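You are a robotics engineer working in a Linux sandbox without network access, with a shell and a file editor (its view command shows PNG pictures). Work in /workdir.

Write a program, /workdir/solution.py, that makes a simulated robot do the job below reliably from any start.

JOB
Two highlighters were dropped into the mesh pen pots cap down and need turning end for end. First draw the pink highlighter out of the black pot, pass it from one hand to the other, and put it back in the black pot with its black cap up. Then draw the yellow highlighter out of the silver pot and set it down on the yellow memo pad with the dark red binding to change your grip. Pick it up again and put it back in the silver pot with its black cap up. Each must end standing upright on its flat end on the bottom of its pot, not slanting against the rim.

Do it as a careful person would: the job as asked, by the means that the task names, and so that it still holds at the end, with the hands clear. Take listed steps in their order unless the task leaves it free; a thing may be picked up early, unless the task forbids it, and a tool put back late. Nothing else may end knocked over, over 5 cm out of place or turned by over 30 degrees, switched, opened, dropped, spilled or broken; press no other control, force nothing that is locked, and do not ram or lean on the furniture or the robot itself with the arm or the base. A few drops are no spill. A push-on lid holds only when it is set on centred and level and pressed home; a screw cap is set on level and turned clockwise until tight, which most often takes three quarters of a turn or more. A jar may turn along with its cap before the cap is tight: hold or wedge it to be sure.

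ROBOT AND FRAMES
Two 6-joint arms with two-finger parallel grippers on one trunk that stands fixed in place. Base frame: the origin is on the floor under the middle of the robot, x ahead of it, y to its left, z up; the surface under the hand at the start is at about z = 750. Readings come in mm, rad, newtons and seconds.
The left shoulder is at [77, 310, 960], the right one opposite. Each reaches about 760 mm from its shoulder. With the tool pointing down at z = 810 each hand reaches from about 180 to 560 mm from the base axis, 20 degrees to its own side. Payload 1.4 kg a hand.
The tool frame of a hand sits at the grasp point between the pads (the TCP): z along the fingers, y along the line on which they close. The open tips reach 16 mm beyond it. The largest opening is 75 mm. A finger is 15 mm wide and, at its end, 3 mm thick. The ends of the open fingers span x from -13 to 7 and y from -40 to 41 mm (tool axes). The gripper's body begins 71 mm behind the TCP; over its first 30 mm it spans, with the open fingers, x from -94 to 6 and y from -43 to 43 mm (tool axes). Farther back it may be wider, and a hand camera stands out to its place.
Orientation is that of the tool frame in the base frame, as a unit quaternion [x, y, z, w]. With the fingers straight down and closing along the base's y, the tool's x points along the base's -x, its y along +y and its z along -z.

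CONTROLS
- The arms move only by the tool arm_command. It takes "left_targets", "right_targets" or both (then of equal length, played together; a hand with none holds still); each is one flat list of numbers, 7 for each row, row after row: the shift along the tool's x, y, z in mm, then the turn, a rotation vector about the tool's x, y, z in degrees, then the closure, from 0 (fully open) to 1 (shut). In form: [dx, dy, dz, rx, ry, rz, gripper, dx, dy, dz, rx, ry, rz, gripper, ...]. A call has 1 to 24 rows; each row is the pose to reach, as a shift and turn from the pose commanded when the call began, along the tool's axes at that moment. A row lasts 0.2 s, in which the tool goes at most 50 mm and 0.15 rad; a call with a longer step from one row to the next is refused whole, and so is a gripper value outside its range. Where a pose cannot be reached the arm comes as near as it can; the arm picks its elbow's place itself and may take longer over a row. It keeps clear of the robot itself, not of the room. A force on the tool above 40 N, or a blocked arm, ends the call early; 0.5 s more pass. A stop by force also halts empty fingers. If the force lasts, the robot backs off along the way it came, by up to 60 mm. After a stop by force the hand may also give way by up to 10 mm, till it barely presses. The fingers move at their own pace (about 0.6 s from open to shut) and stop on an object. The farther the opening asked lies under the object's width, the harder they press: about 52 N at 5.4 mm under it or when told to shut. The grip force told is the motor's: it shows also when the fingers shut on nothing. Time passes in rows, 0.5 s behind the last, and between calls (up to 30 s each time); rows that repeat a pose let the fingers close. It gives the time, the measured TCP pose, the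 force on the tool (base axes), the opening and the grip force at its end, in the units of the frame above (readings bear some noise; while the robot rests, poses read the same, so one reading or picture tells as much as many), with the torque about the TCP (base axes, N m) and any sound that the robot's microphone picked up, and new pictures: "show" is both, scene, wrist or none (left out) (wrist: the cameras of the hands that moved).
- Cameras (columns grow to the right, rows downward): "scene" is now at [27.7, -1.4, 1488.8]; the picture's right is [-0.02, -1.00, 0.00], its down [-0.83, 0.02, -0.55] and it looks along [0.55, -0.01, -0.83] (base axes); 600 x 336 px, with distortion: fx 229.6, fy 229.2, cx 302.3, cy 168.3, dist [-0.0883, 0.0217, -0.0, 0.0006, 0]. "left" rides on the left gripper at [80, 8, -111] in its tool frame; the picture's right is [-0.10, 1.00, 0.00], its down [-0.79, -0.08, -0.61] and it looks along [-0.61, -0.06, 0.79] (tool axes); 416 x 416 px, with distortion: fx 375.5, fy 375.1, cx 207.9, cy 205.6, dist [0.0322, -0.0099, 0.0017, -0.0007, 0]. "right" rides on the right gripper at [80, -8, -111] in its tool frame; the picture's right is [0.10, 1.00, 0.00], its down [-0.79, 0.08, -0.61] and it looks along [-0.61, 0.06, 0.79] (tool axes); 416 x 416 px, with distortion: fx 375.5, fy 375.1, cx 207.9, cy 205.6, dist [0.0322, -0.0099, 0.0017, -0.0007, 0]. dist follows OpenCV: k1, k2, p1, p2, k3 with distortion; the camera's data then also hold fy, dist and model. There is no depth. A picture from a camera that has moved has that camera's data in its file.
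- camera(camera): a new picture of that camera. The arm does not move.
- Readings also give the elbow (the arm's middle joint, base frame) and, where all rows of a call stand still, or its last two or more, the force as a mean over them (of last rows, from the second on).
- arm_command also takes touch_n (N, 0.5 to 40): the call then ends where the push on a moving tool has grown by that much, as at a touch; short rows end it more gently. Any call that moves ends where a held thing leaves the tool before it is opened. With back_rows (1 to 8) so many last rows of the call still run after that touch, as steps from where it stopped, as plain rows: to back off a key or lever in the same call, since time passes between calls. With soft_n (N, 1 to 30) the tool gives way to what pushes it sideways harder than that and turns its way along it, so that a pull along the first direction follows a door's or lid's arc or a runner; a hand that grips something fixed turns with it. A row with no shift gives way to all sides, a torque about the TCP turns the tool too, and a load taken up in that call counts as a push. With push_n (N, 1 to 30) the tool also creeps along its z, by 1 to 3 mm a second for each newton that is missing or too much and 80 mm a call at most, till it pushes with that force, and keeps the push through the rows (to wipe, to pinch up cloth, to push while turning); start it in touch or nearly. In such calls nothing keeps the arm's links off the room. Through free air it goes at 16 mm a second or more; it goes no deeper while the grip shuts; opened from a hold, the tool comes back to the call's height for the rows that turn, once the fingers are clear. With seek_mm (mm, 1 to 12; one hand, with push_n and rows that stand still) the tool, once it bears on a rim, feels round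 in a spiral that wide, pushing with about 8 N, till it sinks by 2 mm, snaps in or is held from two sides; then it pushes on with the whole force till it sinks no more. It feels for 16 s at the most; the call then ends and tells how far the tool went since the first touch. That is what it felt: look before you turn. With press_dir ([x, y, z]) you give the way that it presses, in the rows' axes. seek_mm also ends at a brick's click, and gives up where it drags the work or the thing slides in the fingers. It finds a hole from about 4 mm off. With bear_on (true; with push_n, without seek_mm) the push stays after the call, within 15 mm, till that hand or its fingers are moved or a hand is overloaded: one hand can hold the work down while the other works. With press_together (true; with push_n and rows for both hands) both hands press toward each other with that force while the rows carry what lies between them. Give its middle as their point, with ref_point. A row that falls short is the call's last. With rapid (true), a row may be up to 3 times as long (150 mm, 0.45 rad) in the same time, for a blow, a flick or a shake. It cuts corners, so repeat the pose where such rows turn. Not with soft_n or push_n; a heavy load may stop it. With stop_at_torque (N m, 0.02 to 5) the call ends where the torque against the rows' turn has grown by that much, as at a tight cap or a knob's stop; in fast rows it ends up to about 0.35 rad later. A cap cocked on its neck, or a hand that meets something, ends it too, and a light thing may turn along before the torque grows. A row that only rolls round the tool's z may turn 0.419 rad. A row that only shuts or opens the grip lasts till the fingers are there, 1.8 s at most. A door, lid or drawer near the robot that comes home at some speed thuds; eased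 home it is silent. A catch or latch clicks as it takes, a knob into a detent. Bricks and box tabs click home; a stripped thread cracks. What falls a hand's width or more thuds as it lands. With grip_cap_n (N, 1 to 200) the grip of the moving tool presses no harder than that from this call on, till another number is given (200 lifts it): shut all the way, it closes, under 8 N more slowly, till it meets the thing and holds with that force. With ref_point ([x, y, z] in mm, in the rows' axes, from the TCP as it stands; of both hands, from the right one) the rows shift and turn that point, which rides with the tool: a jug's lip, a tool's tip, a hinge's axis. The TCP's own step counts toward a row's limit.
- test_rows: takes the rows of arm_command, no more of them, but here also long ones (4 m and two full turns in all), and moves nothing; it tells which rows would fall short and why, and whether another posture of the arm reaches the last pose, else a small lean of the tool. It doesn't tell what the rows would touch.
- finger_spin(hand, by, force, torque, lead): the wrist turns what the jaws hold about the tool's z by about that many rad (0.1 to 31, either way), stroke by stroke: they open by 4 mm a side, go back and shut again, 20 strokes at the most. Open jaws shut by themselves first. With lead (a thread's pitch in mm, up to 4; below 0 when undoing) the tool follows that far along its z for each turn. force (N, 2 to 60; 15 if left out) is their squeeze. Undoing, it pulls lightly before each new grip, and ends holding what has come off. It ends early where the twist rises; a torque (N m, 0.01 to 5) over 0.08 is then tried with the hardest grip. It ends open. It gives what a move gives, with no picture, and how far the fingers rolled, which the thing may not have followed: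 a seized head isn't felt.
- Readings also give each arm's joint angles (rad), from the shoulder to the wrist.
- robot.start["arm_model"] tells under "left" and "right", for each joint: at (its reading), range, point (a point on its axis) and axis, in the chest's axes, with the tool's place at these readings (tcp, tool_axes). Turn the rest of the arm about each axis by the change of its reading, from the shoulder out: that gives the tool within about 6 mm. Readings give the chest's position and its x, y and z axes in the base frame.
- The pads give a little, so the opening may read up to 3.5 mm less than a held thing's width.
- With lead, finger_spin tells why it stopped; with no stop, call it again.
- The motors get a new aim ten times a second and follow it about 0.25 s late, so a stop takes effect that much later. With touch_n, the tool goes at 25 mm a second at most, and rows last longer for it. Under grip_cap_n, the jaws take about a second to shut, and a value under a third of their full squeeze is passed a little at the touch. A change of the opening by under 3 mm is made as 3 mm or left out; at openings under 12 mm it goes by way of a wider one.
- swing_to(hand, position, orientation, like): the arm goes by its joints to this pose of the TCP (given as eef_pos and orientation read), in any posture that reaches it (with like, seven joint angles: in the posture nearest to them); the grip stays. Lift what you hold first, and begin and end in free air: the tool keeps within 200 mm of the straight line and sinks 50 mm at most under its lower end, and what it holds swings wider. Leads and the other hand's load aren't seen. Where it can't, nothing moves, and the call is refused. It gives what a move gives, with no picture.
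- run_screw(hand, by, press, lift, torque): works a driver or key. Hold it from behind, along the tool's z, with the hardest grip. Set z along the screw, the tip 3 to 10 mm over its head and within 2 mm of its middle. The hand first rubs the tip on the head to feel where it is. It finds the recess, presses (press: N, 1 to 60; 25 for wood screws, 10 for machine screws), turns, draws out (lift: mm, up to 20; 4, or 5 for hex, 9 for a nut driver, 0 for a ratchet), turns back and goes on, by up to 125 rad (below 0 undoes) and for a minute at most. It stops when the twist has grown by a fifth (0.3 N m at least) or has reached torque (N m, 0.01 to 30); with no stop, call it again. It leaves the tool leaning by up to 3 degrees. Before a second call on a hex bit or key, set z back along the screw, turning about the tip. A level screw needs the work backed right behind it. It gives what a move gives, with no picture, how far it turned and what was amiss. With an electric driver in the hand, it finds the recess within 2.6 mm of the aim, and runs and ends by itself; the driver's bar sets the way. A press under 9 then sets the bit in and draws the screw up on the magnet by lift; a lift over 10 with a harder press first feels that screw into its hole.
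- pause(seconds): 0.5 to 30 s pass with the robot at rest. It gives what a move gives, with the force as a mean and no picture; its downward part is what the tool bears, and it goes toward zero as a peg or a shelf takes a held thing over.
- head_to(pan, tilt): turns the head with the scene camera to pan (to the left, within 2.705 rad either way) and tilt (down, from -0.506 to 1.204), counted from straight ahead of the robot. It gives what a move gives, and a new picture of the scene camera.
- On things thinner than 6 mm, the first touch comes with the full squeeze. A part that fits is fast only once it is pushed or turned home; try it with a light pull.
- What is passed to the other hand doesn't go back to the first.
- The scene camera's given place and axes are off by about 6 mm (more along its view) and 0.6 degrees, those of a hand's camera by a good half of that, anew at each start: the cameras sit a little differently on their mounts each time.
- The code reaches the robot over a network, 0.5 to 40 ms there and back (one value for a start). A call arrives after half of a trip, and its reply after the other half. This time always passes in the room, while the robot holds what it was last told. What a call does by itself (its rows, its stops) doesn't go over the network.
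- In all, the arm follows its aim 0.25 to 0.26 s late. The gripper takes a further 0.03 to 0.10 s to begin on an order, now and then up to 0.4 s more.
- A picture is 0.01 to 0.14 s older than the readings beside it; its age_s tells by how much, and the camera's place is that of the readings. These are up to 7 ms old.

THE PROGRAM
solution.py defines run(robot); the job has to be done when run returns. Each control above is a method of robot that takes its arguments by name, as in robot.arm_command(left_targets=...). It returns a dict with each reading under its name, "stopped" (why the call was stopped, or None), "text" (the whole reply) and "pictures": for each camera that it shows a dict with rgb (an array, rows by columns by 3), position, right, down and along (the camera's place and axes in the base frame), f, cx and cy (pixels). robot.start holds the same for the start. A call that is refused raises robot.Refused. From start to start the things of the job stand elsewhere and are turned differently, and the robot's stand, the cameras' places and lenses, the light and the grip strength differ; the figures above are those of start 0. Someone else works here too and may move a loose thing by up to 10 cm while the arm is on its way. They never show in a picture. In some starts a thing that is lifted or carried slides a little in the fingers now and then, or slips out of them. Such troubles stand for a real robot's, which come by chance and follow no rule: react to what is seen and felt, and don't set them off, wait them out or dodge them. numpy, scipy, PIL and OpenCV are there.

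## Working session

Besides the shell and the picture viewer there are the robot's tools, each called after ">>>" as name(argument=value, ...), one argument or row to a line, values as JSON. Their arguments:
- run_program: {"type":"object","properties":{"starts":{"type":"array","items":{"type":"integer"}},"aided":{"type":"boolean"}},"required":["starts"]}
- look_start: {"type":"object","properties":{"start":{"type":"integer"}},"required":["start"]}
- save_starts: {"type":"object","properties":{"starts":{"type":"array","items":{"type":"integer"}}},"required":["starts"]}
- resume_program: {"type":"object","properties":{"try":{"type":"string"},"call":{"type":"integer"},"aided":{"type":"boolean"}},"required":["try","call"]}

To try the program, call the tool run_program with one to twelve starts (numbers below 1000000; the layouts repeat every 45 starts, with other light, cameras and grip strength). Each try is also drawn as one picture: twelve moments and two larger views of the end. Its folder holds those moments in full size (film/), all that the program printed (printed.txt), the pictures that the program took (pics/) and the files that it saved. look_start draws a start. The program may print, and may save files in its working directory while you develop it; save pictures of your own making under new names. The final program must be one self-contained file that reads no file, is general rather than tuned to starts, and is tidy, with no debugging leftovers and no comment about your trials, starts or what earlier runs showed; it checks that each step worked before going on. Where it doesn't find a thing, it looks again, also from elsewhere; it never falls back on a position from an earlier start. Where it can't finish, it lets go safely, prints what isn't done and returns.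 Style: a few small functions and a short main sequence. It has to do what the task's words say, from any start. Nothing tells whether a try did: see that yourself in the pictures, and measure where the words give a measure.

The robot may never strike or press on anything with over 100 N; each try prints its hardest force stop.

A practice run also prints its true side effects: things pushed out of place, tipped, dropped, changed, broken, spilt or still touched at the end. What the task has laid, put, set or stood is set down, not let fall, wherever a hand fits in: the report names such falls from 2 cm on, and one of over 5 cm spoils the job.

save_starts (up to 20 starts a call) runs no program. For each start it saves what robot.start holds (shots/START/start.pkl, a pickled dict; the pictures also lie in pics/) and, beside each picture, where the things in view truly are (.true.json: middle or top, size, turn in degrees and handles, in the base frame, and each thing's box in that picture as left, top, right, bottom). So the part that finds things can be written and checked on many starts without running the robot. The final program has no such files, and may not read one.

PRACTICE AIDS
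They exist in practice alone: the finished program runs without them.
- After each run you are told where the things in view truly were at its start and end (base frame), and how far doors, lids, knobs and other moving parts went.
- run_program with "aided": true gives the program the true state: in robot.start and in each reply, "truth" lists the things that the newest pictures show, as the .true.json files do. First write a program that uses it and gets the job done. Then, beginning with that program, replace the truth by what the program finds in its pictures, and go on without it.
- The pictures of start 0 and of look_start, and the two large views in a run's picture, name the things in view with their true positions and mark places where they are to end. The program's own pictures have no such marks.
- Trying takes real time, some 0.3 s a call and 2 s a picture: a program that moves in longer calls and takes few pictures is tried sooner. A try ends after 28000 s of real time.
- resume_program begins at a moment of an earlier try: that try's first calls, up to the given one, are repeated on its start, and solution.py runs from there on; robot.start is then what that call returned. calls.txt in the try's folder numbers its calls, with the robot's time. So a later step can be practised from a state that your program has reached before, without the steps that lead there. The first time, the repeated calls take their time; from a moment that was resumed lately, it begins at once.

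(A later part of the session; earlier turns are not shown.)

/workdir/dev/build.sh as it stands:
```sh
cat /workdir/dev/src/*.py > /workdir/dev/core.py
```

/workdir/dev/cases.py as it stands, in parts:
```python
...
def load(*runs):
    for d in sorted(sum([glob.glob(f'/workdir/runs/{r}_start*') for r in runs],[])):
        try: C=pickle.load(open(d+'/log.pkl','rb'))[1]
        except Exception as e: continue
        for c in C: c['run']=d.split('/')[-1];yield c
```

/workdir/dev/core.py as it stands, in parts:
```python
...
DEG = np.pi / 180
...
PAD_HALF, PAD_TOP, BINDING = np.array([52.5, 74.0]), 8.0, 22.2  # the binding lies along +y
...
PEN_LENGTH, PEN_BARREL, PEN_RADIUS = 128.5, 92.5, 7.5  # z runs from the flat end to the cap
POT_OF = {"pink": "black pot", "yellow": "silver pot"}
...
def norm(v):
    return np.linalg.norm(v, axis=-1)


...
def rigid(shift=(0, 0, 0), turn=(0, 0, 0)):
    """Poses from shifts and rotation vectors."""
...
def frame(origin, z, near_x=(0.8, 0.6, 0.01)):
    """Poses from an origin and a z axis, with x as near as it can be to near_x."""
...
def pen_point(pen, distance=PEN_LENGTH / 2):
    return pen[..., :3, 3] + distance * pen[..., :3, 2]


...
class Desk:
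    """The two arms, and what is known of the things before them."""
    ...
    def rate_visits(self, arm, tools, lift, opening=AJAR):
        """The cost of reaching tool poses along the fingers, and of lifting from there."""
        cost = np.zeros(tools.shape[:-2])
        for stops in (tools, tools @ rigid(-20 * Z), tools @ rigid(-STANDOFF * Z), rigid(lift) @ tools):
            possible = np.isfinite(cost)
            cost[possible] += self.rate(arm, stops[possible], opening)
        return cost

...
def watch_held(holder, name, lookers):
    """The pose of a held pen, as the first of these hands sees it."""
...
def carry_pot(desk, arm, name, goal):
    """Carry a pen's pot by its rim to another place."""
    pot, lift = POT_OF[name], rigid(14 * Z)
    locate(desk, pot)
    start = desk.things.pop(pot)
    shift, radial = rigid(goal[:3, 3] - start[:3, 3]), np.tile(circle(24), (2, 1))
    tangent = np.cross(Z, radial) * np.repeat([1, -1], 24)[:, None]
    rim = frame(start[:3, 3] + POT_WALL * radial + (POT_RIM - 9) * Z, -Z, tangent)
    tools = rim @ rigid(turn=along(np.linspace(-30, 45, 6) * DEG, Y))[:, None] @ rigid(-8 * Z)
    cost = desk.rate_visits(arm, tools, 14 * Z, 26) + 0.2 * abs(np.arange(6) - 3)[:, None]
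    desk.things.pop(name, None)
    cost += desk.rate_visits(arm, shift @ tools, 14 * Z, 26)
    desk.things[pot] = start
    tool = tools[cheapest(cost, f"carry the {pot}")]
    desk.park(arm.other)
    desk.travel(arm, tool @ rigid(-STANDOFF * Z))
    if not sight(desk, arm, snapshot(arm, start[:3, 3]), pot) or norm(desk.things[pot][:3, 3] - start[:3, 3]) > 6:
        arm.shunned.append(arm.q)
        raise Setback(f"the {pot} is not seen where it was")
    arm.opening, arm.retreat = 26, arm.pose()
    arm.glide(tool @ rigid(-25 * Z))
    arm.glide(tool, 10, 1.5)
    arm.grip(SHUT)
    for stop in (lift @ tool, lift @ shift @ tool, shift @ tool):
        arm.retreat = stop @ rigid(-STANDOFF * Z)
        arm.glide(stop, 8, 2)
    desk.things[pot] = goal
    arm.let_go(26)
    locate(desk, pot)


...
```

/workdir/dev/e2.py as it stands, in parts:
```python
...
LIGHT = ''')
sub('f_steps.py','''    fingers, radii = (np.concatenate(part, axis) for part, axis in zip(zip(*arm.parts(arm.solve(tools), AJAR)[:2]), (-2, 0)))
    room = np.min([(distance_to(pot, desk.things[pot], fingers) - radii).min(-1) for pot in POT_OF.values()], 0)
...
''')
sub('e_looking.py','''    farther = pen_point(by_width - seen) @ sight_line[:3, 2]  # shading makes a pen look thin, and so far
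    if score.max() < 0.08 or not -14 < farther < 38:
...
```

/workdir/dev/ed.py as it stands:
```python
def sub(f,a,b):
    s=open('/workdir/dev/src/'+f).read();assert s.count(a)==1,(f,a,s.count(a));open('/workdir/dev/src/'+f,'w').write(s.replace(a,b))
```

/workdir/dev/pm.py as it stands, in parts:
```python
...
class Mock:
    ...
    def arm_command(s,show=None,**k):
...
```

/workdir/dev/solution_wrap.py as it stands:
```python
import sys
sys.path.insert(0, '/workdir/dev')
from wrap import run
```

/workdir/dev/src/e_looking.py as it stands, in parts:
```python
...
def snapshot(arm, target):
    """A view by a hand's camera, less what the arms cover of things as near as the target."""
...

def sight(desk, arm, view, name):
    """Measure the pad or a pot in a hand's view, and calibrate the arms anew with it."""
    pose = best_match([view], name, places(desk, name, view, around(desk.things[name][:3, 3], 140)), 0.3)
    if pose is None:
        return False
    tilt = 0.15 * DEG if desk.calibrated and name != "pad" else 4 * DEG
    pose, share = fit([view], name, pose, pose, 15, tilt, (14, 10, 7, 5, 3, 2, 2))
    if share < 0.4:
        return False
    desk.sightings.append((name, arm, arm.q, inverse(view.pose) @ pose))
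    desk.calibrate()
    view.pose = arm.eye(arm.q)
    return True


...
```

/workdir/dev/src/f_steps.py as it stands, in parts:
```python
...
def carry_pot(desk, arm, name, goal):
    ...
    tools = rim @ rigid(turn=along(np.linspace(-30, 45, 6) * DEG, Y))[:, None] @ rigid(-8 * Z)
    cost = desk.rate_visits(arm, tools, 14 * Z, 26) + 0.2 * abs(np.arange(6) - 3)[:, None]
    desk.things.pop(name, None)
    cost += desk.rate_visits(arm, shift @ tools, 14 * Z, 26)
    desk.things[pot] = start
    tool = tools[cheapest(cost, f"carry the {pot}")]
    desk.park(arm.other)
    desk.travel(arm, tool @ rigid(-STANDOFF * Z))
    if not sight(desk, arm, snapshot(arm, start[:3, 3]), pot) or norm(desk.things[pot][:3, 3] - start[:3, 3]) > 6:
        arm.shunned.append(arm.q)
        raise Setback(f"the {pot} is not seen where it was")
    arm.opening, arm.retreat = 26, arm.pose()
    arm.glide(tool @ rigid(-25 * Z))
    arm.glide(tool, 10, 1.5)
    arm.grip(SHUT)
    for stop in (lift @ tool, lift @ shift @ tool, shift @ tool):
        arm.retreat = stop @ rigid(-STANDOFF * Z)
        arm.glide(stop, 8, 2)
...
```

View /workdir/dev/z.png

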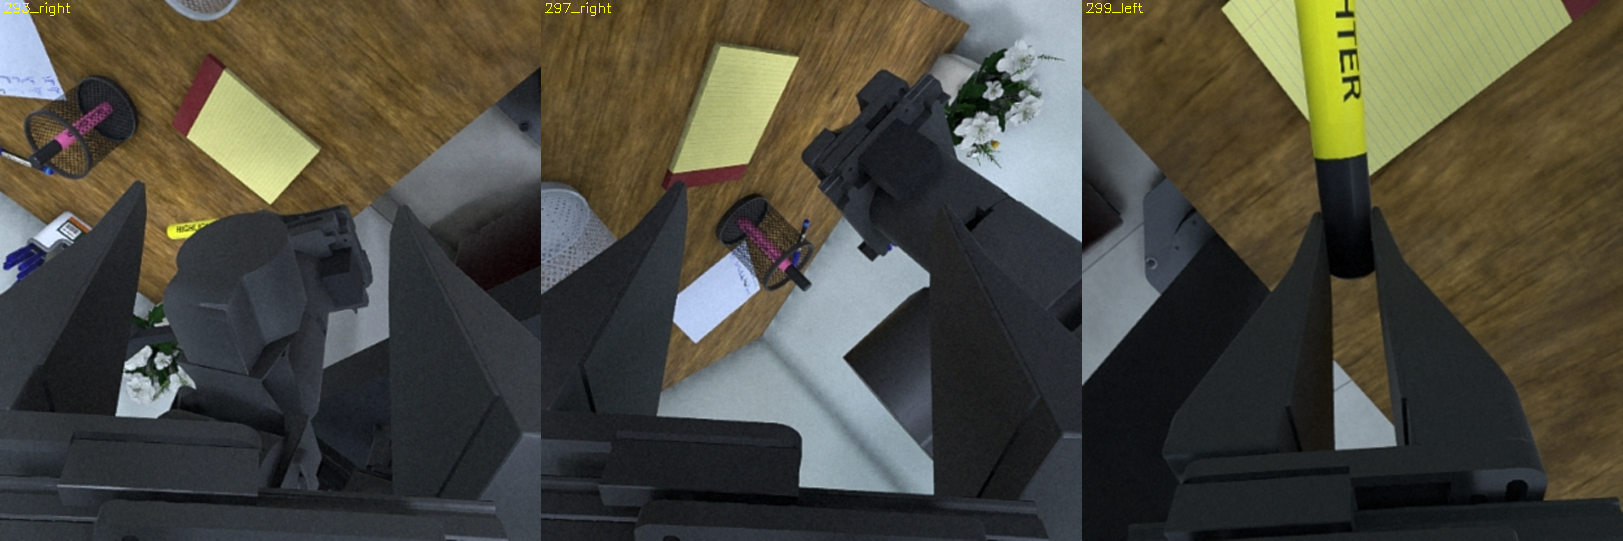

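```bash
cd /workdir; python - <<'E'
import pickle,numpy as np
LOG,_=pickle.load(open('runs/027_start233/log.pkl','rb'))
for i in range(247,252):
    r=LOG[i][2]; print(i+1,LOG[i][0],r.get('left_eef_pos'),r.get('left_finger_gap'),r.get('left_grasp_force'))
E
cat > solution.py <<'E'
import sys
sys.path.insert(0, '/workdir/dev')
import core, numpy as np, pickle
from core import *
def run(robot):
    s = robot.start
    s['pictures'] = {**s.get('pictures', {}), **{n: robot.camera(camera=n)['pictures'][n] for n in ('left', 'right')}}
    desk = Desk(robot); desk.calibrated = True
    L, R = desk.arms
    L.opening = 0
    free = np.sin(75 * DEG) * X + np.cos(75 * DEG) * Z
    L.held = frame(np.array([1, 0, 11]) + (PEN_LENGTH - 13) * free, -free, np.cross(Y, -free))
    def show():
        watch_held(L, 'yellow', [L]); h = L.held; f = -h[:3, 2]; e = pen_point(h, PEN_LENGTH)
        print('alpha', np.degrees(np.arctan2(f[0], f[2])).round(1), 'end', e.round(1), 'depth', round(e[2] + (1 - e[0]) * f[2] / f[0], 1), L.gap)
    show()
    for k in range(4):
        rows = [[0, 0, -45, 0, 0, 0, 1], [0, 0, 0, 0, 0, 0, 1], [0, 40, -20, 0, 0, 0, 1], [0, 0, 0, 0, 0, 0, 1]] * 3
        r = robot.arm_command(left_targets=np.ravel(rows).tolist())
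        print(r['stopped'], r['left_finger_gap'], r['t'])
        if r['stopped']: return
    show()
E
```

```text
248 arm_command [392.5, 119.6, 776.6] 39.5 0.2
249 arm_command [392.0, 119.8, 776.4] 13.7 50.5
250 arm_command [392.8, 124.2, 889.0] 13.7 49.6
251 test_rows None None None
252 arm_command [492.2, 71.3, 963.4] 0.0 38.4
```

>>> resume_program(
  try="027_start233",
  call=250,
)

```text
start 233: the program ran to its end; ended at 370 s after 8 calls; force stops 0; side effects: highlighter yellow/cap is still touched; picture: runs/029_start233/film.png
truly, at the start (base frame, mm): highlighter middle [610.0, 258.0, 816.0], turned -163.0 degrees; highlighter middle [554.0, 3.0, 815.0], turned -19.0 degrees; memo pad middle [457.0, 166.0, 754.0], turned -89.0 degrees; pen pot spare top [550.0, -4.0, 754.0], turned 151.0 degrees; artificial flower bunch middle [357.0, 561.0, 852.0], turned 4.0 degrees; flower pot middle [373.0, 578.0, 781.0], turned 4.0 degrees; marker cap middle [492.0, 565.0, 862.0], turned 83.0 degrees; marker cap middle [506.0, 565.0, 862.0], turned 90.0 degrees; marker cap middle [503.0, 607.0, 861.0], turned 180.0 degrees; black-capped marker middle [493.0, 546.0, 814.0], turned 83.0 degrees; pen pot middle [550.0, -4.0, 799.0], turned 151.0 degrees; blue-capped marker middle [506.0, 546.0, 814.0], turned 90.0 degrees; highlighter cap middle [542.0, -19.0, 773.0], turned -19.0 degrees; red-capped marker middle [504.0, 588.0, 814.0], turned 180.0 degrees; ballpoint cap middle [591.0, 509.0, 865.0], turned 90.0 degrees; pen stand middle [550.0, 559.0, 791.0], turned 0.0 degrees
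truly, at the end (base frame, mm): highlighter middle [418.0, 167.0, 877.0], turned -32.0 degrees; memo pad middle [457.0, 166.0, 754.0], turned -89.0 degrees; highlighter cap middle [392.0, 125.0, 878.0], turned -32.0 degrees; pen pot middle [550.0, -4.0, 799.0], turned 151.0 degrees; highlighter cap middle [607.0, 268.0, 864.0], turned 175.0 degrees; pen pot middle [606.0, 269.0, 799.0], turned -162.0 degrees
alpha 75.1 end [-12.7  -2.2   7.9] depth 11.5 13.7
None 13.7 360.8
None 13.7 363.7
None 13.7 366.6
None 13.7 369.6
alpha 75.3 end [-12.7  -2.3   8. ] depth 11.6 13.7
```

```bash
cd /workdir/dev; python - <<'E'
from ed import sub
sub('e_looking.py', "def sight(desk, arm, view, name):", "def sight(desk, arm, view, name, least=0.4):")
sub('e_looking.py', """    if share < 0.4:
        return False
    desk.sightings""", """    if share < least:
        return False
    desk.sightings""")
sub('f_steps.py', """    if not sight(desk, arm, snapshot(arm, start[:3, 3]), pot) or norm(desk.things[pot][:3, 3] - start[:3, 3]) > 6:
""", """    seen = sight(desk, arm, snapshot(arm, start[:3, 3]), pot, 0.25)  # from so near, only part of it shows
    if not seen or norm(desk.things[pot][:3, 3] - start[:3, 3]) > 6:
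""")
E
sh build.sh; cp solution_wrap.py ../solution.py; grep -n "pad share\|CAL\|^\[.*\] [A-Z]" ../runs/027_start143/trace.txt | cut -c1-150 | sed -n 8,70p; awk '/LAY/{n++} n>=1' ../runs/027_start143/trace.txt | sed -n 1,34p | cut -c1-170
```

```text
13:[46 66s]  fit 12 pad share 0.99 moved [ 8.5 -1.9  1.2 -0.4  2.2  1.1] [453.1 146.5 751.2]
15:[46 66s] CAL left [ 0.6  0.4  1.3 -3.  -0.   2.9  0.4] [-2.3 -6.7  0.1] [ 0.2 -1.1  0.  -0.4  0. ] right [-0.4 -0.1  0.3  2.3  2.8 -6.4 -0.4] [ 2.3
16:[46 66s] LOCATE pink
20:[54 77s] PICK pink
22:[54 77s] CARRY_POT left pink
23:[54 77s] LOCATE black pot
35:[76 112s] LOCATE black pot
37:[79 115s] LOCATE pink
41:[88 129s] PICK pink
43:[90 133s] CLOSE_ON right alpha -20.0 skew 0.0 end [4.4 0.  1.6] flat mid[464.8  40.  812.4] ax[-17.3  47.7 -86.2] tilt 149.5
55:[107 154s] CARRY_POT left pink
56:[107 154s] LOCATE black pot
60:[115 166s] PRINT Setback: the black pot is not seen where it was
61:[115 166s] RECOVER
62:[115 166s] CARRY_POT left pink
63:[115 166s] LOCATE black pot
67:[121 173s] PRINT Setback: the black pot is not seen where it was
68:[121 173s] RECOVER
69:[121 173s] CARRY_POT left pink
70:[121 173s] LOCATE black pot
74:[127 180s] PRINT Setback: the black pot is not seen where it was
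75:[127 180s] RECOVER
76:[127 180s] CARRY_POT left pink
77:[127 180s] LOCATE black pot
89:[149 212s] LOCATE black pot
91:[152 216s] HAND_OVER right pink
93:[156 223s] CLOSE_ON left alpha 60.0 skew 0.0 end [-10.3   0.   -2.5] cap mid[446.9 118.2 905. ] ax[19.6 97.9 -4.8] tilt 92.8
110:[173 244s] STAND left pink
125:[189 266s] LOCATE pink
129:[197 278s] LOCATE yellow
133:[203 289s] PICK yellow
135:[203 289s] CLOSE_ON left alpha 90.0 skew 0.0 end [-9.  0. 11.] flat mid[555.8 -13.4 812. ] ax[-26.6 -44.7 -85.4] tilt 148.7
147:[216 308s] LAY left yellow
154:[225 321s] LOCATE pad
155:[228 324s]  fit 75 pad share 0.89 moved [ 0.5 -1.3 -0.9 -0.3 -0.1  0.2] [458.7 154.5 749.1]
156:[228 324s] LOCATE yellow
158:[234 330s] PICK yellow
160:[234 330s] CLOSE_ON left alpha 75.0 skew 0.0 end [-11.6   0.    0.6] cap mid[414.1 147.  765.5] ax[-48.1 -87.7   0. ] tilt 90.0
172:[249 354s] STAND left yellow
187:[266 377s] LOCATE yellow
191:[274 388s] LOCATE pink
195:[282 398s] PRINT Both highlighters stand cap up in their pots.
[216 308s] LAY left yellow
[220 314s]  glide left miss [-0.1 -0.7 -0.   0.3  0.2 -0.1] tol 2 at [442.4 194.8 784.5]
[221 316s]  glide left miss [-0.1 -0.5  1.5  0.1 -0.1  0.1] tol 2 at [442.4 194.8 776.5]
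[222 317s]  grip left 18.0 gap 18.5
[223 318s]  grip left 24 gap 24.4
[224 320s]  grip left 40.0 gap 39.5
[225 321s]  glide left miss [-0.6 -1.1 -2.9  0.3 -0.2  0.3] tol 10 at [442.1 195.  853. ]
[225 321s] LOCATE pad
[228 324s]  fit 75 pad share 0.89 moved [ 0.5 -1.3 -0.9 -0.3 -0.1  0.2] [458.7 154.5 749.1]
[228 324s] LOCATE yellow
[234 330s]  fit 76 yellow share 0.96 moved [-0.6  0.   0.   0.   0.2 -0.7] mid[414.1 147.  765.2] ax[-48.1 -87.7   0.4] tilt 89.8
[234 330s] PICK yellow
[234 330s]  plan grip the yellow pen 1.9 [0, 33, 18]
[234 330s] CLOSE_ON left alpha 75.0 skew 0.0 end [-11.6   0.    0.6] cap mid[414.1 147.  765.5] ax[-48.1 -87.7   0. ] tilt 90.0
[238 340s]  fit 78 yellow share 0.32 moved [-0.4 -1.  -2.   0.   0.   0. ] mid[415.9 148.3 765.1] ax[-48.  -87.7   0. ] tilt 90.0
[238 340s]  fit 79 yellow share 0.42 moved [-9.4  0.5  0.   0.  -0.  -0. ] mid[415.5 148.6 755.8] ax[-48.  -87.7  -0. ] tilt 90.0
[240 343s]  glide left miss [-0.2  0.6  0.1 -0.6  0.8 -0. ] tol 3 at [386.3  94.2 797.8]
[241 344s]  fit 80 yellow share 0.34 moved [-0.8 -2.  -2.1 -0.   0.   0. ] mid[416.6 149.5 764.6] ax[-48.  -87.7   0. ] tilt 90.0
[241 344s]  fit 81 yellow share 0.47 moved [-6.6  0.6  0.6  0.1 -0.  -0. ] mid[415.9 149.2 758. ] ax[-47.9 -87.8   0. ] tilt 90.0
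[243 347s]  glide left miss [ 0.5  0.4  0.1 -0.3  0.5  0. ] tol 1.5 at [390.6 102.  768.5]
[244 347s]  fit 82 yellow share 0.31 moved [-0.5 -1.  -0.7 -0.1  0.   0. ] mid[416.5 149.4 764.5] ax[-48.1 -87.7   0.1] tilt 89.9
[244 347s]  fit 83 yellow share 0.46 moved [-5.6  0.7  1.   0.2 -0.   0. ] mid[415.6 148.7 758.8] ax[-47.8 -87.8   0.1] tilt 90.0
[247 351s]  glide left miss [ 0.7 -0.2  0.3 -0.   0.2  0.3] tol 1.3 at [390.9 102.7 768.1]
[248 352s]  grip left 0.0 gap 13.8
[249 354s]  glide left miss [-0.5  0.2 -3.2 -0.4 -0.1 -0. ] tol 10 at [390.4 101.6 883.1]
[249 354s] STAND left yellow
[254 362s]  fit 84 silver pot share 0.50 moved [-0.7  0.1  1.7 -0.2 -0.1 -0. ] [549.3 -14.9 751.7]
[256 364s]  fit 85 yellow share 0.57 moved [-0.7  0.7 -4.7  0.1 -1.  -0. ] mid[551.1 -13.6 923.6] ax[  0.1   0.8 100. ] tilt 0.5
[256 364s]  fit 87 yellow share 0.57 moved [ 4.4  0.7  1.1  0.1 -3.4 -0. ] mid[551.  -13.5 923.5] ax[  0.1   0.7 100. ] tilt 0.4
[256 364s]  held left alpha 74.0 skew 0.1 end [-6.3  0.6 -0.9] cap
[258 366s]  glide left miss [ 0.4 -0.5 -1.  -0.6  0.5  0.2] tol 5 at [550.1 -15.3 988.2]
[259 368s]  glide left miss [ 1.3 -0.4  1.4  0.1 -0.3  0.2] tol 2 at [550.1 -15.3 884.2]
[261 369s]  fit 89 yellow share 0.39 moved [ 1.3  0.2  0.2 -0.1  0.2 -0. ] mid[551.2 -15.8 828. ] ax[  1.   -0.4 100. ] tilt 0.6
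[261 369s]  fit 91 yellow share 0.39 moved [ 1.4  3.2  0.1  0.4  0.1 -0.1] mid[550.9 -16.1 828. ] ax[  0.3  -0.8 100. ] tilt 0.5
```

```bash
cd /workdir/dev; python - <<'E'
from ed import sub
sub('f_steps.py', "pot, lift = POT_OF[name], rigid(14 * Z)", "pot, lift = POT_OF[name], (PAD_TOP + 12) * Z")
sub('f_steps.py', "desk.rate_visits(arm, tools, 14 * Z, 26)", "desk.rate_visits(arm, tools, lift, 26)")
sub('f_steps.py', "desk.rate_visits(arm, shift @ tools, 14 * Z, 26)", "desk.rate_visits(arm, shift @ tools, lift, 26)")
sub('f_steps.py', "for stop in (lift @ tool, lift @ shift @ tool, shift @ tool):", "for stop in (rigid(lift) @ tool, rigid(lift) @ shift @ tool, shift @ tool):")
E
sh build.sh; cat ../solution.py; sed -n '/^def carry_pot/,/^def fetch_pot/p' core.py
```

```text
import sys
sys.path.insert(0, '/workdir/dev')
from wrap import run
def carry_pot(desk, arm, name, goal):
    """Carry a pen's pot by its rim to another place."""
    pot, lift = POT_OF[name], (PAD_TOP + 12) * Z
    locate(desk, pot)
    start = desk.things.pop(pot)
    shift, radial = rigid(goal[:3, 3] - start[:3, 3]), np.tile(circle(24), (2, 1))
    tangent = np.cross(Z, radial) * np.repeat([1, -1], 24)[:, None]
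    rim = frame(start[:3, 3] + POT_WALL * radial + (POT_RIM - 9) * Z, -Z, tangent)
    tools = rim @ rigid(turn=along(np.linspace(-30, 45, 6) * DEG, Y))[:, None] @ rigid(-8 * Z)
    cost = desk.rate_visits(arm, tools, lift, 26) + 0.2 * abs(np.arange(6) - 3)[:, None]
    desk.things.pop(name, None)
    cost += desk.rate_visits(arm, shift @ tools, lift, 26)
    desk.things[pot] = start
    tool = tools[cheapest(cost, f"carry the {pot}")]
    desk.park(arm.other)
    desk.travel(arm, tool @ rigid(-STANDOFF * Z))
    seen = sight(desk, arm, snapshot(arm, start[:3, 3]), pot, 0.25)  # from so near, only part of it shows
    if not seen or norm(desk.things[pot][:3, 3] - start[:3, 3]) > 6:
        arm.shunned.append(arm.q)
        raise Setback(f"the {pot} is not seen where it was")
    arm.opening, arm.retreat = 26, arm.pose()
    arm.glide(tool @ rigid(-25 * Z))
    arm.glide(tool, 10, 1.5)
    arm.grip(SHUT)
    for stop in (rigid(lift) @ tool, rigid(lift) @ shift @ tool, shift @ tool):
        arm.retreat = stop @ rigid(-STANDOFF * Z)
        arm.glide(stop, 8, 2)
    desk.things[pot] = goal
    arm.let_go(26)
    locate(desk, pot)


def fetch_pot(desk, name):
```

>>> run_program(
  starts=[278,323,58,60,61,62,63,64,65,66],
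)

```text
start 278: the program ran to its end; ended at 407 s after 296 calls; force stops 0; side effects: none; picture: runs/030_start278/film.png
truly, at the start (base frame, mm): highlighter middle [610.0, 258.0, 816.0], turned -163.0 degrees; pen pot top [607.0, 267.0, 754.0], turned -162.0 degrees; highlighter middle [554.0, 3.0, 815.0], turned -19.0 degrees; memo pad middle [457.0, 166.0, 754.0], turned -89.0 degrees; pen pot spare top [550.0, -4.0, 754.0], turned 151.0 degrees; pen pot middle [550.0, -4.0, 799.0], turned 151.0 degrees; highlighter cap middle [542.0, -19.0, 773.0], turned -19.0 degrees; artificial flower bunch middle [357.0, 561.0, 852.0], turned 4.0 degrees; pen pot middle [607.0, 267.0, 799.0], turned -162.0 degrees; highlighter cap middle [602.0, 282.0, 773.0], turned -163.0 degrees; marker cap middle [492.0, 565.0, 862.0], turned 83.0 degrees; marker cap middle [506.0, 565.0, 862.0], turned 90.0 degrees; flower pot middle [373.0, 578.0, 781.0], turned 4.0 degrees; ballpoint cap middle [591.0, 509.0, 865.0], turned 90.0 degrees; blue-capped marker middle [506.0, 546.0, 814.0], turned 90.0 degrees; ballpoint cap middle [611.0, 509.0, 865.0], turned 22.0 degrees
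truly, at the end (base frame, mm): highlighter middle [606.0, 267.0, 815.0], turned 20.0 degrees; pen pot top [608.0, 266.0, 754.0], turned -164.0 degrees; highlighter middle [551.0, -2.0, 815.0], turned 35.0 degrees; memo pad middle [457.0, 166.0, 754.0], turned -89.0 degrees; pen pot spare top [551.0, -4.0, 754.0], turned 151.0 degrees; artificial flower bunch middle [357.0, 561.0, 852.0], turned 4.0 degrees; marker cap middle [492.0, 565.0, 862.0], turned 83.0 degrees; marker cap middle [506.0, 565.0, 862.0], turned 90.0 degrees; flower pot middle [373.0, 578.0, 781.0], turned 4.0 degrees; ballpoint cap middle [591.0, 509.0, 865.0], turned 90.0 degrees; highlighter cap middle [606.0, 267.0, 864.0], turned 20.0 degrees; ballpoint cap middle [611.0, 509.0, 865.0], turned 22.0 degrees; pen stand middle [550.0, 559.0, 791.0], turned 0.0 degrees; pen pot middle [608.0, 266.0, 799.0], turned -164.0 degrees
[87] Setback: there is no way to bring the black pot nearer
[294] Both highlighters stand cap up in their pots.

start 323: the program ran to its end; ended at 374 s after 273 calls; force stops 0; side effects: none; picture: runs/030_start323/film.png
truly, at the start (base frame, mm): highlighter middle [610.0, 258.0, 816.0], turned -163.0 degrees; pen pot top [607.0, 267.0, 754.0], turned -162.0 degrees; highlighter middle [554.0, 3.0, 815.0], turned -19.0 degrees; memo pad middle [457.0, 166.0, 754.0], turned -89.0 degrees; pen pot spare top [550.0, -4.0, 754.0], turned 151.0 degrees; artificial flower bunch middle [357.0, 561.0, 852.0], turned 4.0 degrees; pen pot middle [550.0, -4.0, 799.0], turned 151.0 degrees; highlighter cap middle [542.0, -19.0, 773.0], turned -19.0 degrees; pen pot middle [607.0, 267.0, 799.0], turned -162.0 degrees; marker cap middle [492.0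, 565.0, 862.0], turned 83.0 degrees; highlighter cap middle [602.0, 282.0, 773.0], turned -163.0 degrees; flower pot middle [373.0, 578.0, 781.0], turned 4.0 degrees; marker cap middle [506.0, 565.0, 862.0], turned 90.0 degrees; blue-capped marker middle [506.0, 546.0, 814.0], turned 90.0 degrees; marker cap middle [503.0, 607.0, 861.0], turned 180.0 degrees; red-capped marker middle [504.0, 588.0, 814.0], turned 180.0 degrees
truly, at the end (base frame, mm): highlighter middle [607.0, 265.0, 815.0], turned 150.0 degrees; pen pot top [608.0, 265.0, 754.0], turned -164.0 degrees; highlighter middle [550.0, -6.0, 815.0], turned -34.0 degrees; memo pad middle [457.0, 166.0, 754.0], turned -89.0 degrees; pen pot spare top [551.0, -6.0, 754.0], turned 149.0 degrees; artificial flower bunch middle [357.0, 561.0, 852.0], turned 4.0 degrees; flower pot middle [373.0, 578.0, 781.0], turned 4.0 degrees; ballpoint cap middle [591.0, 509.0, 865.0], turned 90.0 degrees; highlighter cap middle [607.0, 265.0, 864.0], turned 150.0 degrees; pen stand middle [550.0, 559.0, 791.0], turned 0.0 degrees; pen pot middle [608.0, 265.0, 799.0], turned -164.0 degrees
[271] Both highlighters stand cap up in their pots.

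start 58: the program ran to its end; ended at 264 s after 197 calls; force stops 0; side effects: none; picture: runs/030_start58/film.png
truly, at the start (base frame, mm): highlighter middle [502.0, 81.0, 816.0], turned -92.0 degrees; pen pot top [493.0, 81.0, 754.0], turned -92.0 degrees; highlighter middle [461.0, -142.0, 815.0], turned -164.0 degrees; memo pad middle [332.0, 132.0, 754.0], turned 51.0 degrees; pen pot middle [460.0, -134.0, 799.0], turned 5.0 degrees; highlighter cap middle [458.0, -117.0, 773.0], turned -164.0 degrees; pen pot middle [493.0, 81.0, 799.0], turned -92.0 degrees; highlighter cap middle [477.0, 81.0, 773.0], turned -92.0 degrees; artificial flower bunch middle [307.0, 511.0, 852.0], turned 4.0 degrees; marker cap middle [442.0, 515.0, 862.0], turned 83.0 degrees; blue-capped marker middle [456.0, 496.0, 814.0], turned 90.0 degrees; flower pot middle [323.0, 528.0, 781.0], turned 4.0 degrees; ruled sheet middle [635.0, -280.0, 750.0], its own corners [[569.0, -170.0, 750.0], [554.0, -380.0, 750.0], [701.0, -390.0, 750.0], [716.0, -180.0, 750.0]], 100% lying open; red-capped marker middle [454.0, 538.0, 814.0], turned 180.0 degrees
truly, at the end (base frame, mm): highlighter middle [496.0, 78.0, 815.0], turned 75.0 degrees; highlighter middle [460.0, -133.0, 815.0], turned 4.0 degrees; memo pad middle [332.0, 132.0, 754.0], turned 51.0 degrees; pen pot spare top [460.0, -134.0, 754.0], turned 5.0 degrees; artificial flower bunch middle [307.0, 511.0, 852.0], turned 4.0 degrees; marker cap middle [442.0, 515.0, 862.0], turned 83.0 degrees; marker cap middle [456.0, 515.0, 862.0], turned 90.0 degrees; ballpoint cap middle [541.0, 459.0, 865.0], turned 90.0 degrees; marker cap middle [453.0, 557.0, 861.0], turned 180.0 degrees; blue-capped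 marker middle [456.0, 496.0, 814.0], turned 90.0 degrees; flower pot middle [323.0, 528.0, 781.0], turned 4.0 degrees; red-capped marker middle [454.0, 538.0, 814.0], turned 180.0 degrees; pen stand middle [500.0, 509.0, 791.0], turned 0.0 degrees; ballpoint cap middle [551.0, 558.0, 864.0], turned -89.0 degrees; highlighter cap middle [460.0, -133.0, 864.0], turned 4.0 degrees; highlighter cap middle [496.0, 78.0, 864.0], turned 75.0 degrees
[195] Both highlighters stand cap up in their pots.

start 60: the program ran to its end; ended at 289 s after 211 calls; force stops 0; side effects: none; picture: runs/030_start60/film.png
truly, at the start (base frame, mm): highlighter middle [546.0, 105.0, 816.0], turned -148.0 degrees; pen pot top [541.0, 113.0, 754.0], turned -148.0 degrees; highlighter middle [530.0, -43.0, 815.0], turned -35.0 degrees; memo pad middle [389.0, 131.0, 754.0], turned -96.0 degrees; pen pot middle [541.0, 113.0, 799.0], turned -148.0 degrees; pen pot middle [524.0, -49.0, 799.0], turned 135.0 degrees; highlighter cap middle [532.0, 126.0, 773.0], turned -148.0 degrees; highlighter cap middle [512.0, -61.0, 773.0], turned -35.0 degrees; artificial flower bunch middle [357.0, 561.0, 852.0], turned 4.0 degrees
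truly, at the end (base frame, mm): highlighter middle [540.0, 117.0, 815.0], turned 73.0 degrees; pen pot top [541.0, 113.0, 754.0], turned -148.0 degrees; highlighter middle [521.0, -48.0, 815.0], turned -16.0 degrees; memo pad middle [389.0, 131.0, 754.0], turned -96.0 degrees; artificial flower bunch middle [357.0, 561.0, 852.0], turned 4.0 degrees; marker cap middle [492.0, 565.0, 862.0], turned 83.0 degrees; marker cap middle [506.0, 565.0, 862.0], turned 90.0 degrees; flower pot middle [373.0, 578.0, 781.0], turned 4.0 degrees; ballpoint cap middle [591.0, 509.0, 865.0], turned 90.0 degrees; ballpoint cap middle [611.0, 509.0, 865.0], turned 22.0 degrees; red-capped marker middle [504.0, 588.0, 814.0], turned 180.0 degrees; highlighter cap middle [540.0, 117.0, 864.0], turned 73.0 degrees; pen stand middle [550.0, 559.0, 791.0], turned 0.0 degrees; pen pot middle [541.0, 113.0, 799.0], turned -148.0 degrees; highlighter cap middle [521.0, -48.0, 864.0], turned -16.0 degrees
[209] Both highlighters stand cap up in their pots.

start 61: the program ran to its end; ended at 264 s after 205 calls; force stops 0; side effects: none; picture: runs/030_start61/film.png
truly, at the start (base frame, mm): highlighter middle [539.0, 255.0, 816.0], turned 129.0 degrees; pen pot top [546.0, 261.0, 754.0], turned 130.0 degrees; highlighter middle [473.0, -57.0, 815.0], turned -143.0 degrees; memo pad middle [361.0, 111.0, 754.0], turned 2.0 degrees; pen pot spare top [469.0, -49.0, 754.0], turned 26.0 degrees; pen pot middle [469.0, -49.0, 799.0], turned 26.0 degrees; highlighter cap middle [461.0, -34.0, 773.0], turned -143.0 degrees; pen pot middle [546.0, 261.0, 799.0], turned 130.0 degrees; highlighter cap middle [558.0, 272.0, 773.0], turned 129.0 degrees; artificial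 flower bunch middle [307.0, 561.0, 852.0], turned 4.0 degrees; marker cap middle [442.0, 565.0, 862.0], turned 83.0 degrees; ballpoint cap middle [541.0, 509.0, 865.0], turned 90.0 degrees; marker cap middle [456.0, 565.0, 862.0], turned 90.0 degrees; blue-capped marker middle [456.0, 546.0, 814.0], turned 90.0 degrees; ballpoint cap middle [541.0, 545.0, 862.0], turned 89.0 degrees; flower pot middle [323.0, 578.0, 781.0], turned 4.0 degrees
truly, at the end (base frame, mm): highlighter middle [537.0, 248.0, 815.0], turned 112.0 degrees; highlighter middle [465.0, -50.0, 815.0], turned 15.0 degrees; memo pad middle [361.0, 111.0, 754.0], turned 2.0 degrees; pen pot spare top [469.0, -49.0, 754.0], turned 26.0 degrees; artificial flower bunch middle [307.0, 561.0, 852.0], turned 4.0 degrees; marker cap middle [442.0, 565.0, 862.0], turned 83.0 degrees; marker cap middle [456.0, 565.0, 862.0], turned 90.0 degrees; highlighter cap middle [537.0, 248.0, 864.0], turned 112.0 degrees; blue-capped marker middle [456.0, 546.0, 814.0], turned 90.0 degrees; flower pot middle [323.0, 578.0, 781.0], turned 4.0 degrees; pen pot middle [546.0, 261.0, 799.0], turned 130.0 degrees; pen stand middle [500.0, 559.0, 791.0], turned 0.0 degrees; highlighter cap middle [465.0, -50.0, 864.0], turned 15.0 degrees; tumbler middle [575.0, -600.0, 795.0], turned 0.0 degrees; pen pot middle [469.0, -49.0, 799.0], turned 26.0 degrees; blue-capped fineliner pen middle [657.0, 478.0, 755.0], turned 114.0 degrees
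[203] Both highlighters stand cap up in their pots.

start 62: the program ran to its end; ended at 300 s after 226 calls; force stops 0; side effects: none; picture: runs/030_start62/film.png
truly, at the start (base frame, mm): highlighter middle [479.0, 90.0, 816.0], turned 5.0 degrees; pen pot top [480.0, 81.0, 754.0], turned 6.0 degrees; highlighter middle [450.0, -138.0, 815.0], turned -169.0 degrees; memo pad middle [338.0, 9.0, 754.0], turned -178.0 degrees; artificial flower bunch middle [307.0, 511.0, 852.0], turned 4.0 degrees; marker cap middle [442.0, 515.0, 862.0], turned 83.0 degrees; marker cap middle [456.0, 515.0, 862.0], turned 90.0 degrees; flower pot middle [323.0, 528.0, 781.0], turned 4.0 degrees; marker cap middle [453.0, 557.0, 861.0], turned 180.0 degrees; pen pot middle [450.0, -130.0, 799.0], turned 0.0 degrees; black-capped marker middle [443.0, 496.0, 814.0], turned 83.0 degrees; blue-capped marker middle [456.0, 496.0, 814.0], turned 90.0 degrees; highlighter cap middle [450.0, -113.0, 773.0], turned -169.0 degrees; red-capped marker middle [454.0, 538.0, 814.0], turned 180.0 degrees; ballpoint cap middle [541.0, 459.0, 865.0], turned 90.0 degrees; ballpoint cap middle [541.0, 495.0, 862.0], turned 89.0 degrees
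truly, at the end (base frame, mm): highlighter middle [481.0, 83.0, 815.0], turned 112.0 degrees; pen pot top [480.0, 82.0, 754.0], turned 7.0 degrees; highlighter middle [450.0, -130.0, 815.0], turned -13.0 degrees; memo pad middle [338.0, 9.0, 754.0], turned -178.0 degrees; pen pot spare top [450.0, -130.0, 754.0], turned 0.0 degrees; artificial flower bunch middle [307.0, 511.0, 852.0], turned 4.0 degrees; marker cap middle [442.0, 515.0, 862.0], turned 83.0 degrees; marker cap middle [453.0, 557.0, 861.0], turned 180.0 degrees; ballpoint cap middle [541.0, 459.0, 865.0], turned 90.0 degrees; flower pot middle [323.0, 528.0, 781.0], turned 4.0 degrees; ballpoint cap middle [541.0, 495.0, 862.0], turned 89.0 degrees; ballpoint cap middle [561.0, 459.0, 865.0], turned 22.0 degrees; red-capped marker middle [454.0, 538.0, 814.0], turned 180.0 degrees; ballpoint cap middle [564.0, 495.0, 862.0], turned 8.0 degrees; highlighter cap middle [450.0, -130.0, 864.0], turned -13.0 degrees; pen stand middle [500.0, 509.0, 791.0], turned 0.0 degrees
[224] Both highlighters stand cap up in their pots.

start 63: the program ran to its end; ended at 307 s after 221 calls; force stops 0; side effects: none; picture: runs/030_start63/film.png
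truly, at the start (base frame, mm): highlighter middle [513.0, 169.0, 816.0], turned -154.0 degrees; pen pot top [509.0, 177.0, 754.0], turned -153.0 degrees; highlighter middle [486.0, -119.0, 815.0], turned 66.0 degrees; memo pad middle [314.0, -87.0, 754.0], turned -66.0 degrees; pen pot spare top [493.0, -124.0, 754.0], turned -125.0 degrees; artificial flower bunch middle [307.0, 511.0, 852.0], turned 4.0 degrees; marker cap middle [442.0, 515.0, 862.0], turned 83.0 degrees; flower pot middle [323.0, 528.0, 781.0], turned 4.0 degrees; marker cap middle [456.0, 515.0, 862.0], turned 90.0 degrees; marker cap middle [453.0, 557.0, 861.0], turned 180.0 degrees; black-capped marker middle [443.0, 496.0, 814.0], turned 83.0 degrees; blue-capped marker middle [456.0, 496.0, 814.0], turned 90.0 degrees; red-capped marker middle [454.0, 538.0, 814.0], turned 180.0 degrees; pen pot middle [493.0, -124.0, 799.0], turned -125.0 degrees; ballpoint cap middle [541.0, 459.0, 865.0], turned 90.0 degrees; ballpoint cap middle [541.0, 495.0, 862.0], turned 89.0 degrees
truly, at the end (base frame, mm): highlighter middle [510.0, 176.0, 815.0], turned 84.0 degrees; pen pot top [509.0, 177.0, 754.0], turned -153.0 degrees; highlighter middle [493.0, -122.0, 815.0], turned 27.0 degrees; memo pad middle [314.0, -87.0, 754.0], turned -66.0 degrees; pen pot spare top [491.0, -123.0, 754.0], turned -123.0 degrees; artificial flower bunch middle [307.0, 511.0, 852.0], turned 4.0 degrees; marker cap middle [453.0, 557.0, 861.0], turned 180.0 degrees; flower pot middle [323.0, 528.0, 781.0], turned 4.0 degrees; blue-capped marker middle [456.0, 496.0, 814.0], turned 90.0 degrees; ballpoint cap middle [541.0, 459.0, 865.0], turned 90.0 degrees; ballpoint cap middle [541.0, 495.0, 862.0], turned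 89.0 degrees; ballpoint cap middle [561.0, 459.0, 865.0], turned 22.0 degrees; ballpoint cap middle [564.0, 495.0, 862.0], turned 8.0 degrees; highlighter cap middle [510.0, 176.0, 864.0], turned 84.0 degrees; highlighter cap middle [493.0, -122.0, 864.0], turned 27.0 degrees; pen stand middle [500.0, 509.0, 791.0], turned 0.0 degrees
[219] Both highlighters stand cap up in their pots.

start 64: the program ran to its end; ended at 271 s after 198 calls; force stops 0; side effects: none; picture: runs/030_start64/film.png
truly, at the start (base frame, mm): highlighter middle [448.0, 202.0, 816.0], turned -110.0 degrees; pen pot top [439.0, 205.0, 754.0], turned -109.0 degrees; highlighter middle [400.0, -138.0, 815.0], turned -169.0 degrees; memo pad middle [268.0, 15.0, 754.0], turned 56.0 degrees; artificial flower bunch middle [257.0, 511.0, 852.0], turned 4.0 degrees; marker cap middle [392.0, 515.0, 862.0], turned 83.0 degrees; marker cap middle [406.0, 515.0, 862.0], turned 90.0 degrees; marker cap middle [403.0, 557.0, 861.0], turned 180.0 degrees; flower pot middle [273.0, 528.0, 781.0], turned 4.0 degrees; black-capped marker middle [393.0, 496.0, 814.0], turned 83.0 degrees; blue-capped marker middle [406.0, 496.0, 814.0], turned 90.0 degrees; red-capped marker middle [404.0, 538.0, 814.0], turned 180.0 degrees; pen pot middle [400.0, -130.0, 799.0], turned 0.0 degrees; highlighter cap middle [400.0, -113.0, 773.0], turned -169.0 degrees; ballpoint cap middle [491.0, 459.0, 865.0], turned 90.0 degrees; ballpoint cap middle [491.0, 495.0, 862.0], turned 89.0 degrees
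truly, at the end (base frame, mm): highlighter middle [441.0, 204.0, 815.0], turned -139.0 degrees; pen pot top [439.0, 205.0, 754.0], turned -109.0 degrees; highlighter middle [401.0, -129.0, 815.0], turned 2.0 degrees; memo pad middle [268.0, 15.0, 754.0], turned 56.0 degrees; artificial flower bunch middle [257.0, 511.0, 852.0], turned 4.0 degrees; marker cap middle [392.0, 515.0, 862.0], turned 83.0 degrees; marker cap middle [406.0, 515.0, 862.0], turned 90.0 degrees; ballpoint cap middle [491.0, 459.0, 865.0], turned 90.0 degrees; marker cap middle [403.0, 557.0, 861.0], turned 180.0 degrees; ballpoint cap middle [511.0, 459.0, 865.0], turned 22.0 degrees; blue-capped marker middle [406.0, 496.0, 814.0], turned 90.0 degrees; highlighter cap middle [441.0, 204.0, 864.0], turned -139.0 degrees; ballpoint cap middle [514.0, 495.0, 862.0], turned 8.0 degrees; red-capped marker middle [404.0, 538.0, 814.0], turned 180.0 degrees; flower pot middle [273.0, 528.0, 781.0], turned 4.0 degrees; ballpoint cap middle [501.0, 558.0, 864.0], turned -89.0 degrees
[196] Both highlighters stand cap up in their pots.

start 65: the program ran to its end; ended at 291 s after 214 calls; force stops 0; side effects: none; picture: runs/030_start65/film.png
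truly, at the start (base frame, mm): highlighter middle [503.0, 143.0, 816.0], turned -154.0 degrees; pen pot top [499.0, 151.0, 754.0], turned -154.0 degrees; highlighter middle [432.0, -124.0, 815.0], turned 18.0 degrees; memo pad middle [347.0, 118.0, 754.0], turned -85.0 degrees; pen pot spare top [433.0, -132.0, 754.0], turned -173.0 degrees; artificial flower bunch middle [307.0, 511.0, 852.0], turned 4.0 degrees; marker cap middle [442.0, 515.0, 862.0], turned 83.0 degrees; flower pot middle [323.0, 528.0, 781.0], turned 4.0 degrees; marker cap middle [456.0, 515.0, 862.0], turned 90.0 degrees; marker cap middle [453.0, 557.0, 861.0], turned 180.0 degrees; black-capped marker middle [443.0, 496.0, 814.0], turned 83.0 degrees; pen pot middle [433.0, -132.0, 799.0], turned -173.0 degrees; blue-capped marker middle [456.0, 496.0, 814.0], turned 90.0 degrees; red-capped marker middle [454.0, 538.0, 814.0], turned 180.0 degrees; highlighter cap middle [435.0, -149.0, 773.0], turned 18.0 degrees; ballpoint cap middle [541.0, 459.0, 865.0], turned 90.0 degrees
truly, at the end (base frame, mm): highlighter middle [501.0, 153.0, 815.0], turned 81.0 degrees; pen pot top [499.0, 151.0, 754.0], turned -154.0 degrees; highlighter middle [431.0, -131.0, 815.0], turned 6.0 degrees; memo pad middle [347.0, 118.0, 754.0], turned -85.0 degrees; pen pot spare top [433.0, -132.0, 754.0], turned -173.0 degrees; artificial flower bunch middle [307.0, 511.0, 852.0], turned 4.0 degrees; marker cap middle [442.0, 515.0, 862.0], turned 83.0 degrees; marker cap middle [453.0, 557.0, 861.0], turned 180.0 degrees; ballpoint cap middle [541.0, 459.0, 865.0], turned 90.0 degrees; flower pot middle [323.0, 528.0, 781.0], turned 4.0 degrees; ballpoint cap middle [541.0, 495.0, 862.0], turned 89.0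 degrees; red-capped marker middle [454.0, 538.0, 814.0], turned 180.0 degrees; highlighter cap middle [431.0, -131.0, 864.0], turned 6.0 degrees; pen stand middle [500.0, 509.0, 791.0], turned 0.0 degrees; highlighter cap middle [501.0, 153.0, 864.0], turned 81.0 degrees; pen pot middle [433.0, -132.0, 799.0], turned -173.0 degrees
[212] Both highlighters stand cap up in their pots.

start 66: the program ran to its end; ended at 290 s after 210 calls; force stops 0; side effects: none; picture: runs/030_start66/film.png
truly, at the start (base frame, mm): highlighter middle [480.0, 276.0, 816.0], turned -11.0 degrees; pen pot top [478.0, 267.0, 754.0], turned -11.0 degrees; highlighter middle [450.0, -88.0, 815.0], turned -169.0 degrees; memo pad middle [377.0, 90.0, 754.0], turned -96.0 degrees; pen pot spare top [450.0, -80.0, 754.0], turned 0.0 degrees; artificial flower bunch middle [307.0, 561.0, 852.0], turned 4.0 degrees; flower pot middle [323.0, 578.0, 781.0], turned 4.0 degrees; marker cap middle [442.0, 565.0, 862.0], turned 83.0 degrees; pen pot middle [450.0, -80.0, 799.0], turned 0.0 degrees; marker cap middle [456.0, 565.0, 862.0], turned 90.0 degrees; marker cap middle [453.0, 607.0, 861.0], turned 180.0 degrees; highlighter cap middle [450.0, -63.0, 773.0], turned -169.0 degrees; black-capped marker middle [443.0, 546.0, 814.0], turned 83.0 degrees; blue-capped marker middle [456.0, 546.0, 814.0], turned 90.0 degrees; red-capped marker middle [454.0, 588.0, 814.0], turned 180.0 degrees; ballpoint cap middle [541.0, 509.0, 865.0], turned 90.0 degrees
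truly, at the end (base frame, mm): highlighter middle [474.0, 270.0, 815.0], turned -11.0 degrees; highlighter middle [446.0, -80.0, 815.0], turned 5.0 degrees; memo pad middle [377.0, 90.0, 754.0], turned -96.0 degrees; pen pot spare top [450.0, -80.0, 754.0], turned 0.0 degrees; artificial flower bunch middle [307.0, 561.0, 852.0], turned 4.0 degrees; highlighter cap middle [474.0, 270.0, 864.0], turned -11.0 degrees; marker cap middle [442.0, 565.0, 862.0], turned 83.0 degrees; marker cap middle [456.0, 565.0, 862.0], turned 90.0 degrees; blue-capped marker middle [456.0, 546.0, 814.0], turned 90.0 degrees; pen pot middle [478.0, 267.0, 799.0], turned -11.0 degrees; flower pot middle [323.0, 578.0, 781.0], turned 4.0 degrees; highlighter cap middle [446.0, -80.0, 864.0], turned 5.0 degrees; pen stand middle [500.0, 559.0, 791.0], turned 0.0 degrees; pen pot middle [450.0, -80.0, 799.0], turned 0.0 degrees; tumbler middle [575.0, -600.0, 795.0], turned 0.0 degrees
[208] Both highlighters stand cap up in their pots.
```

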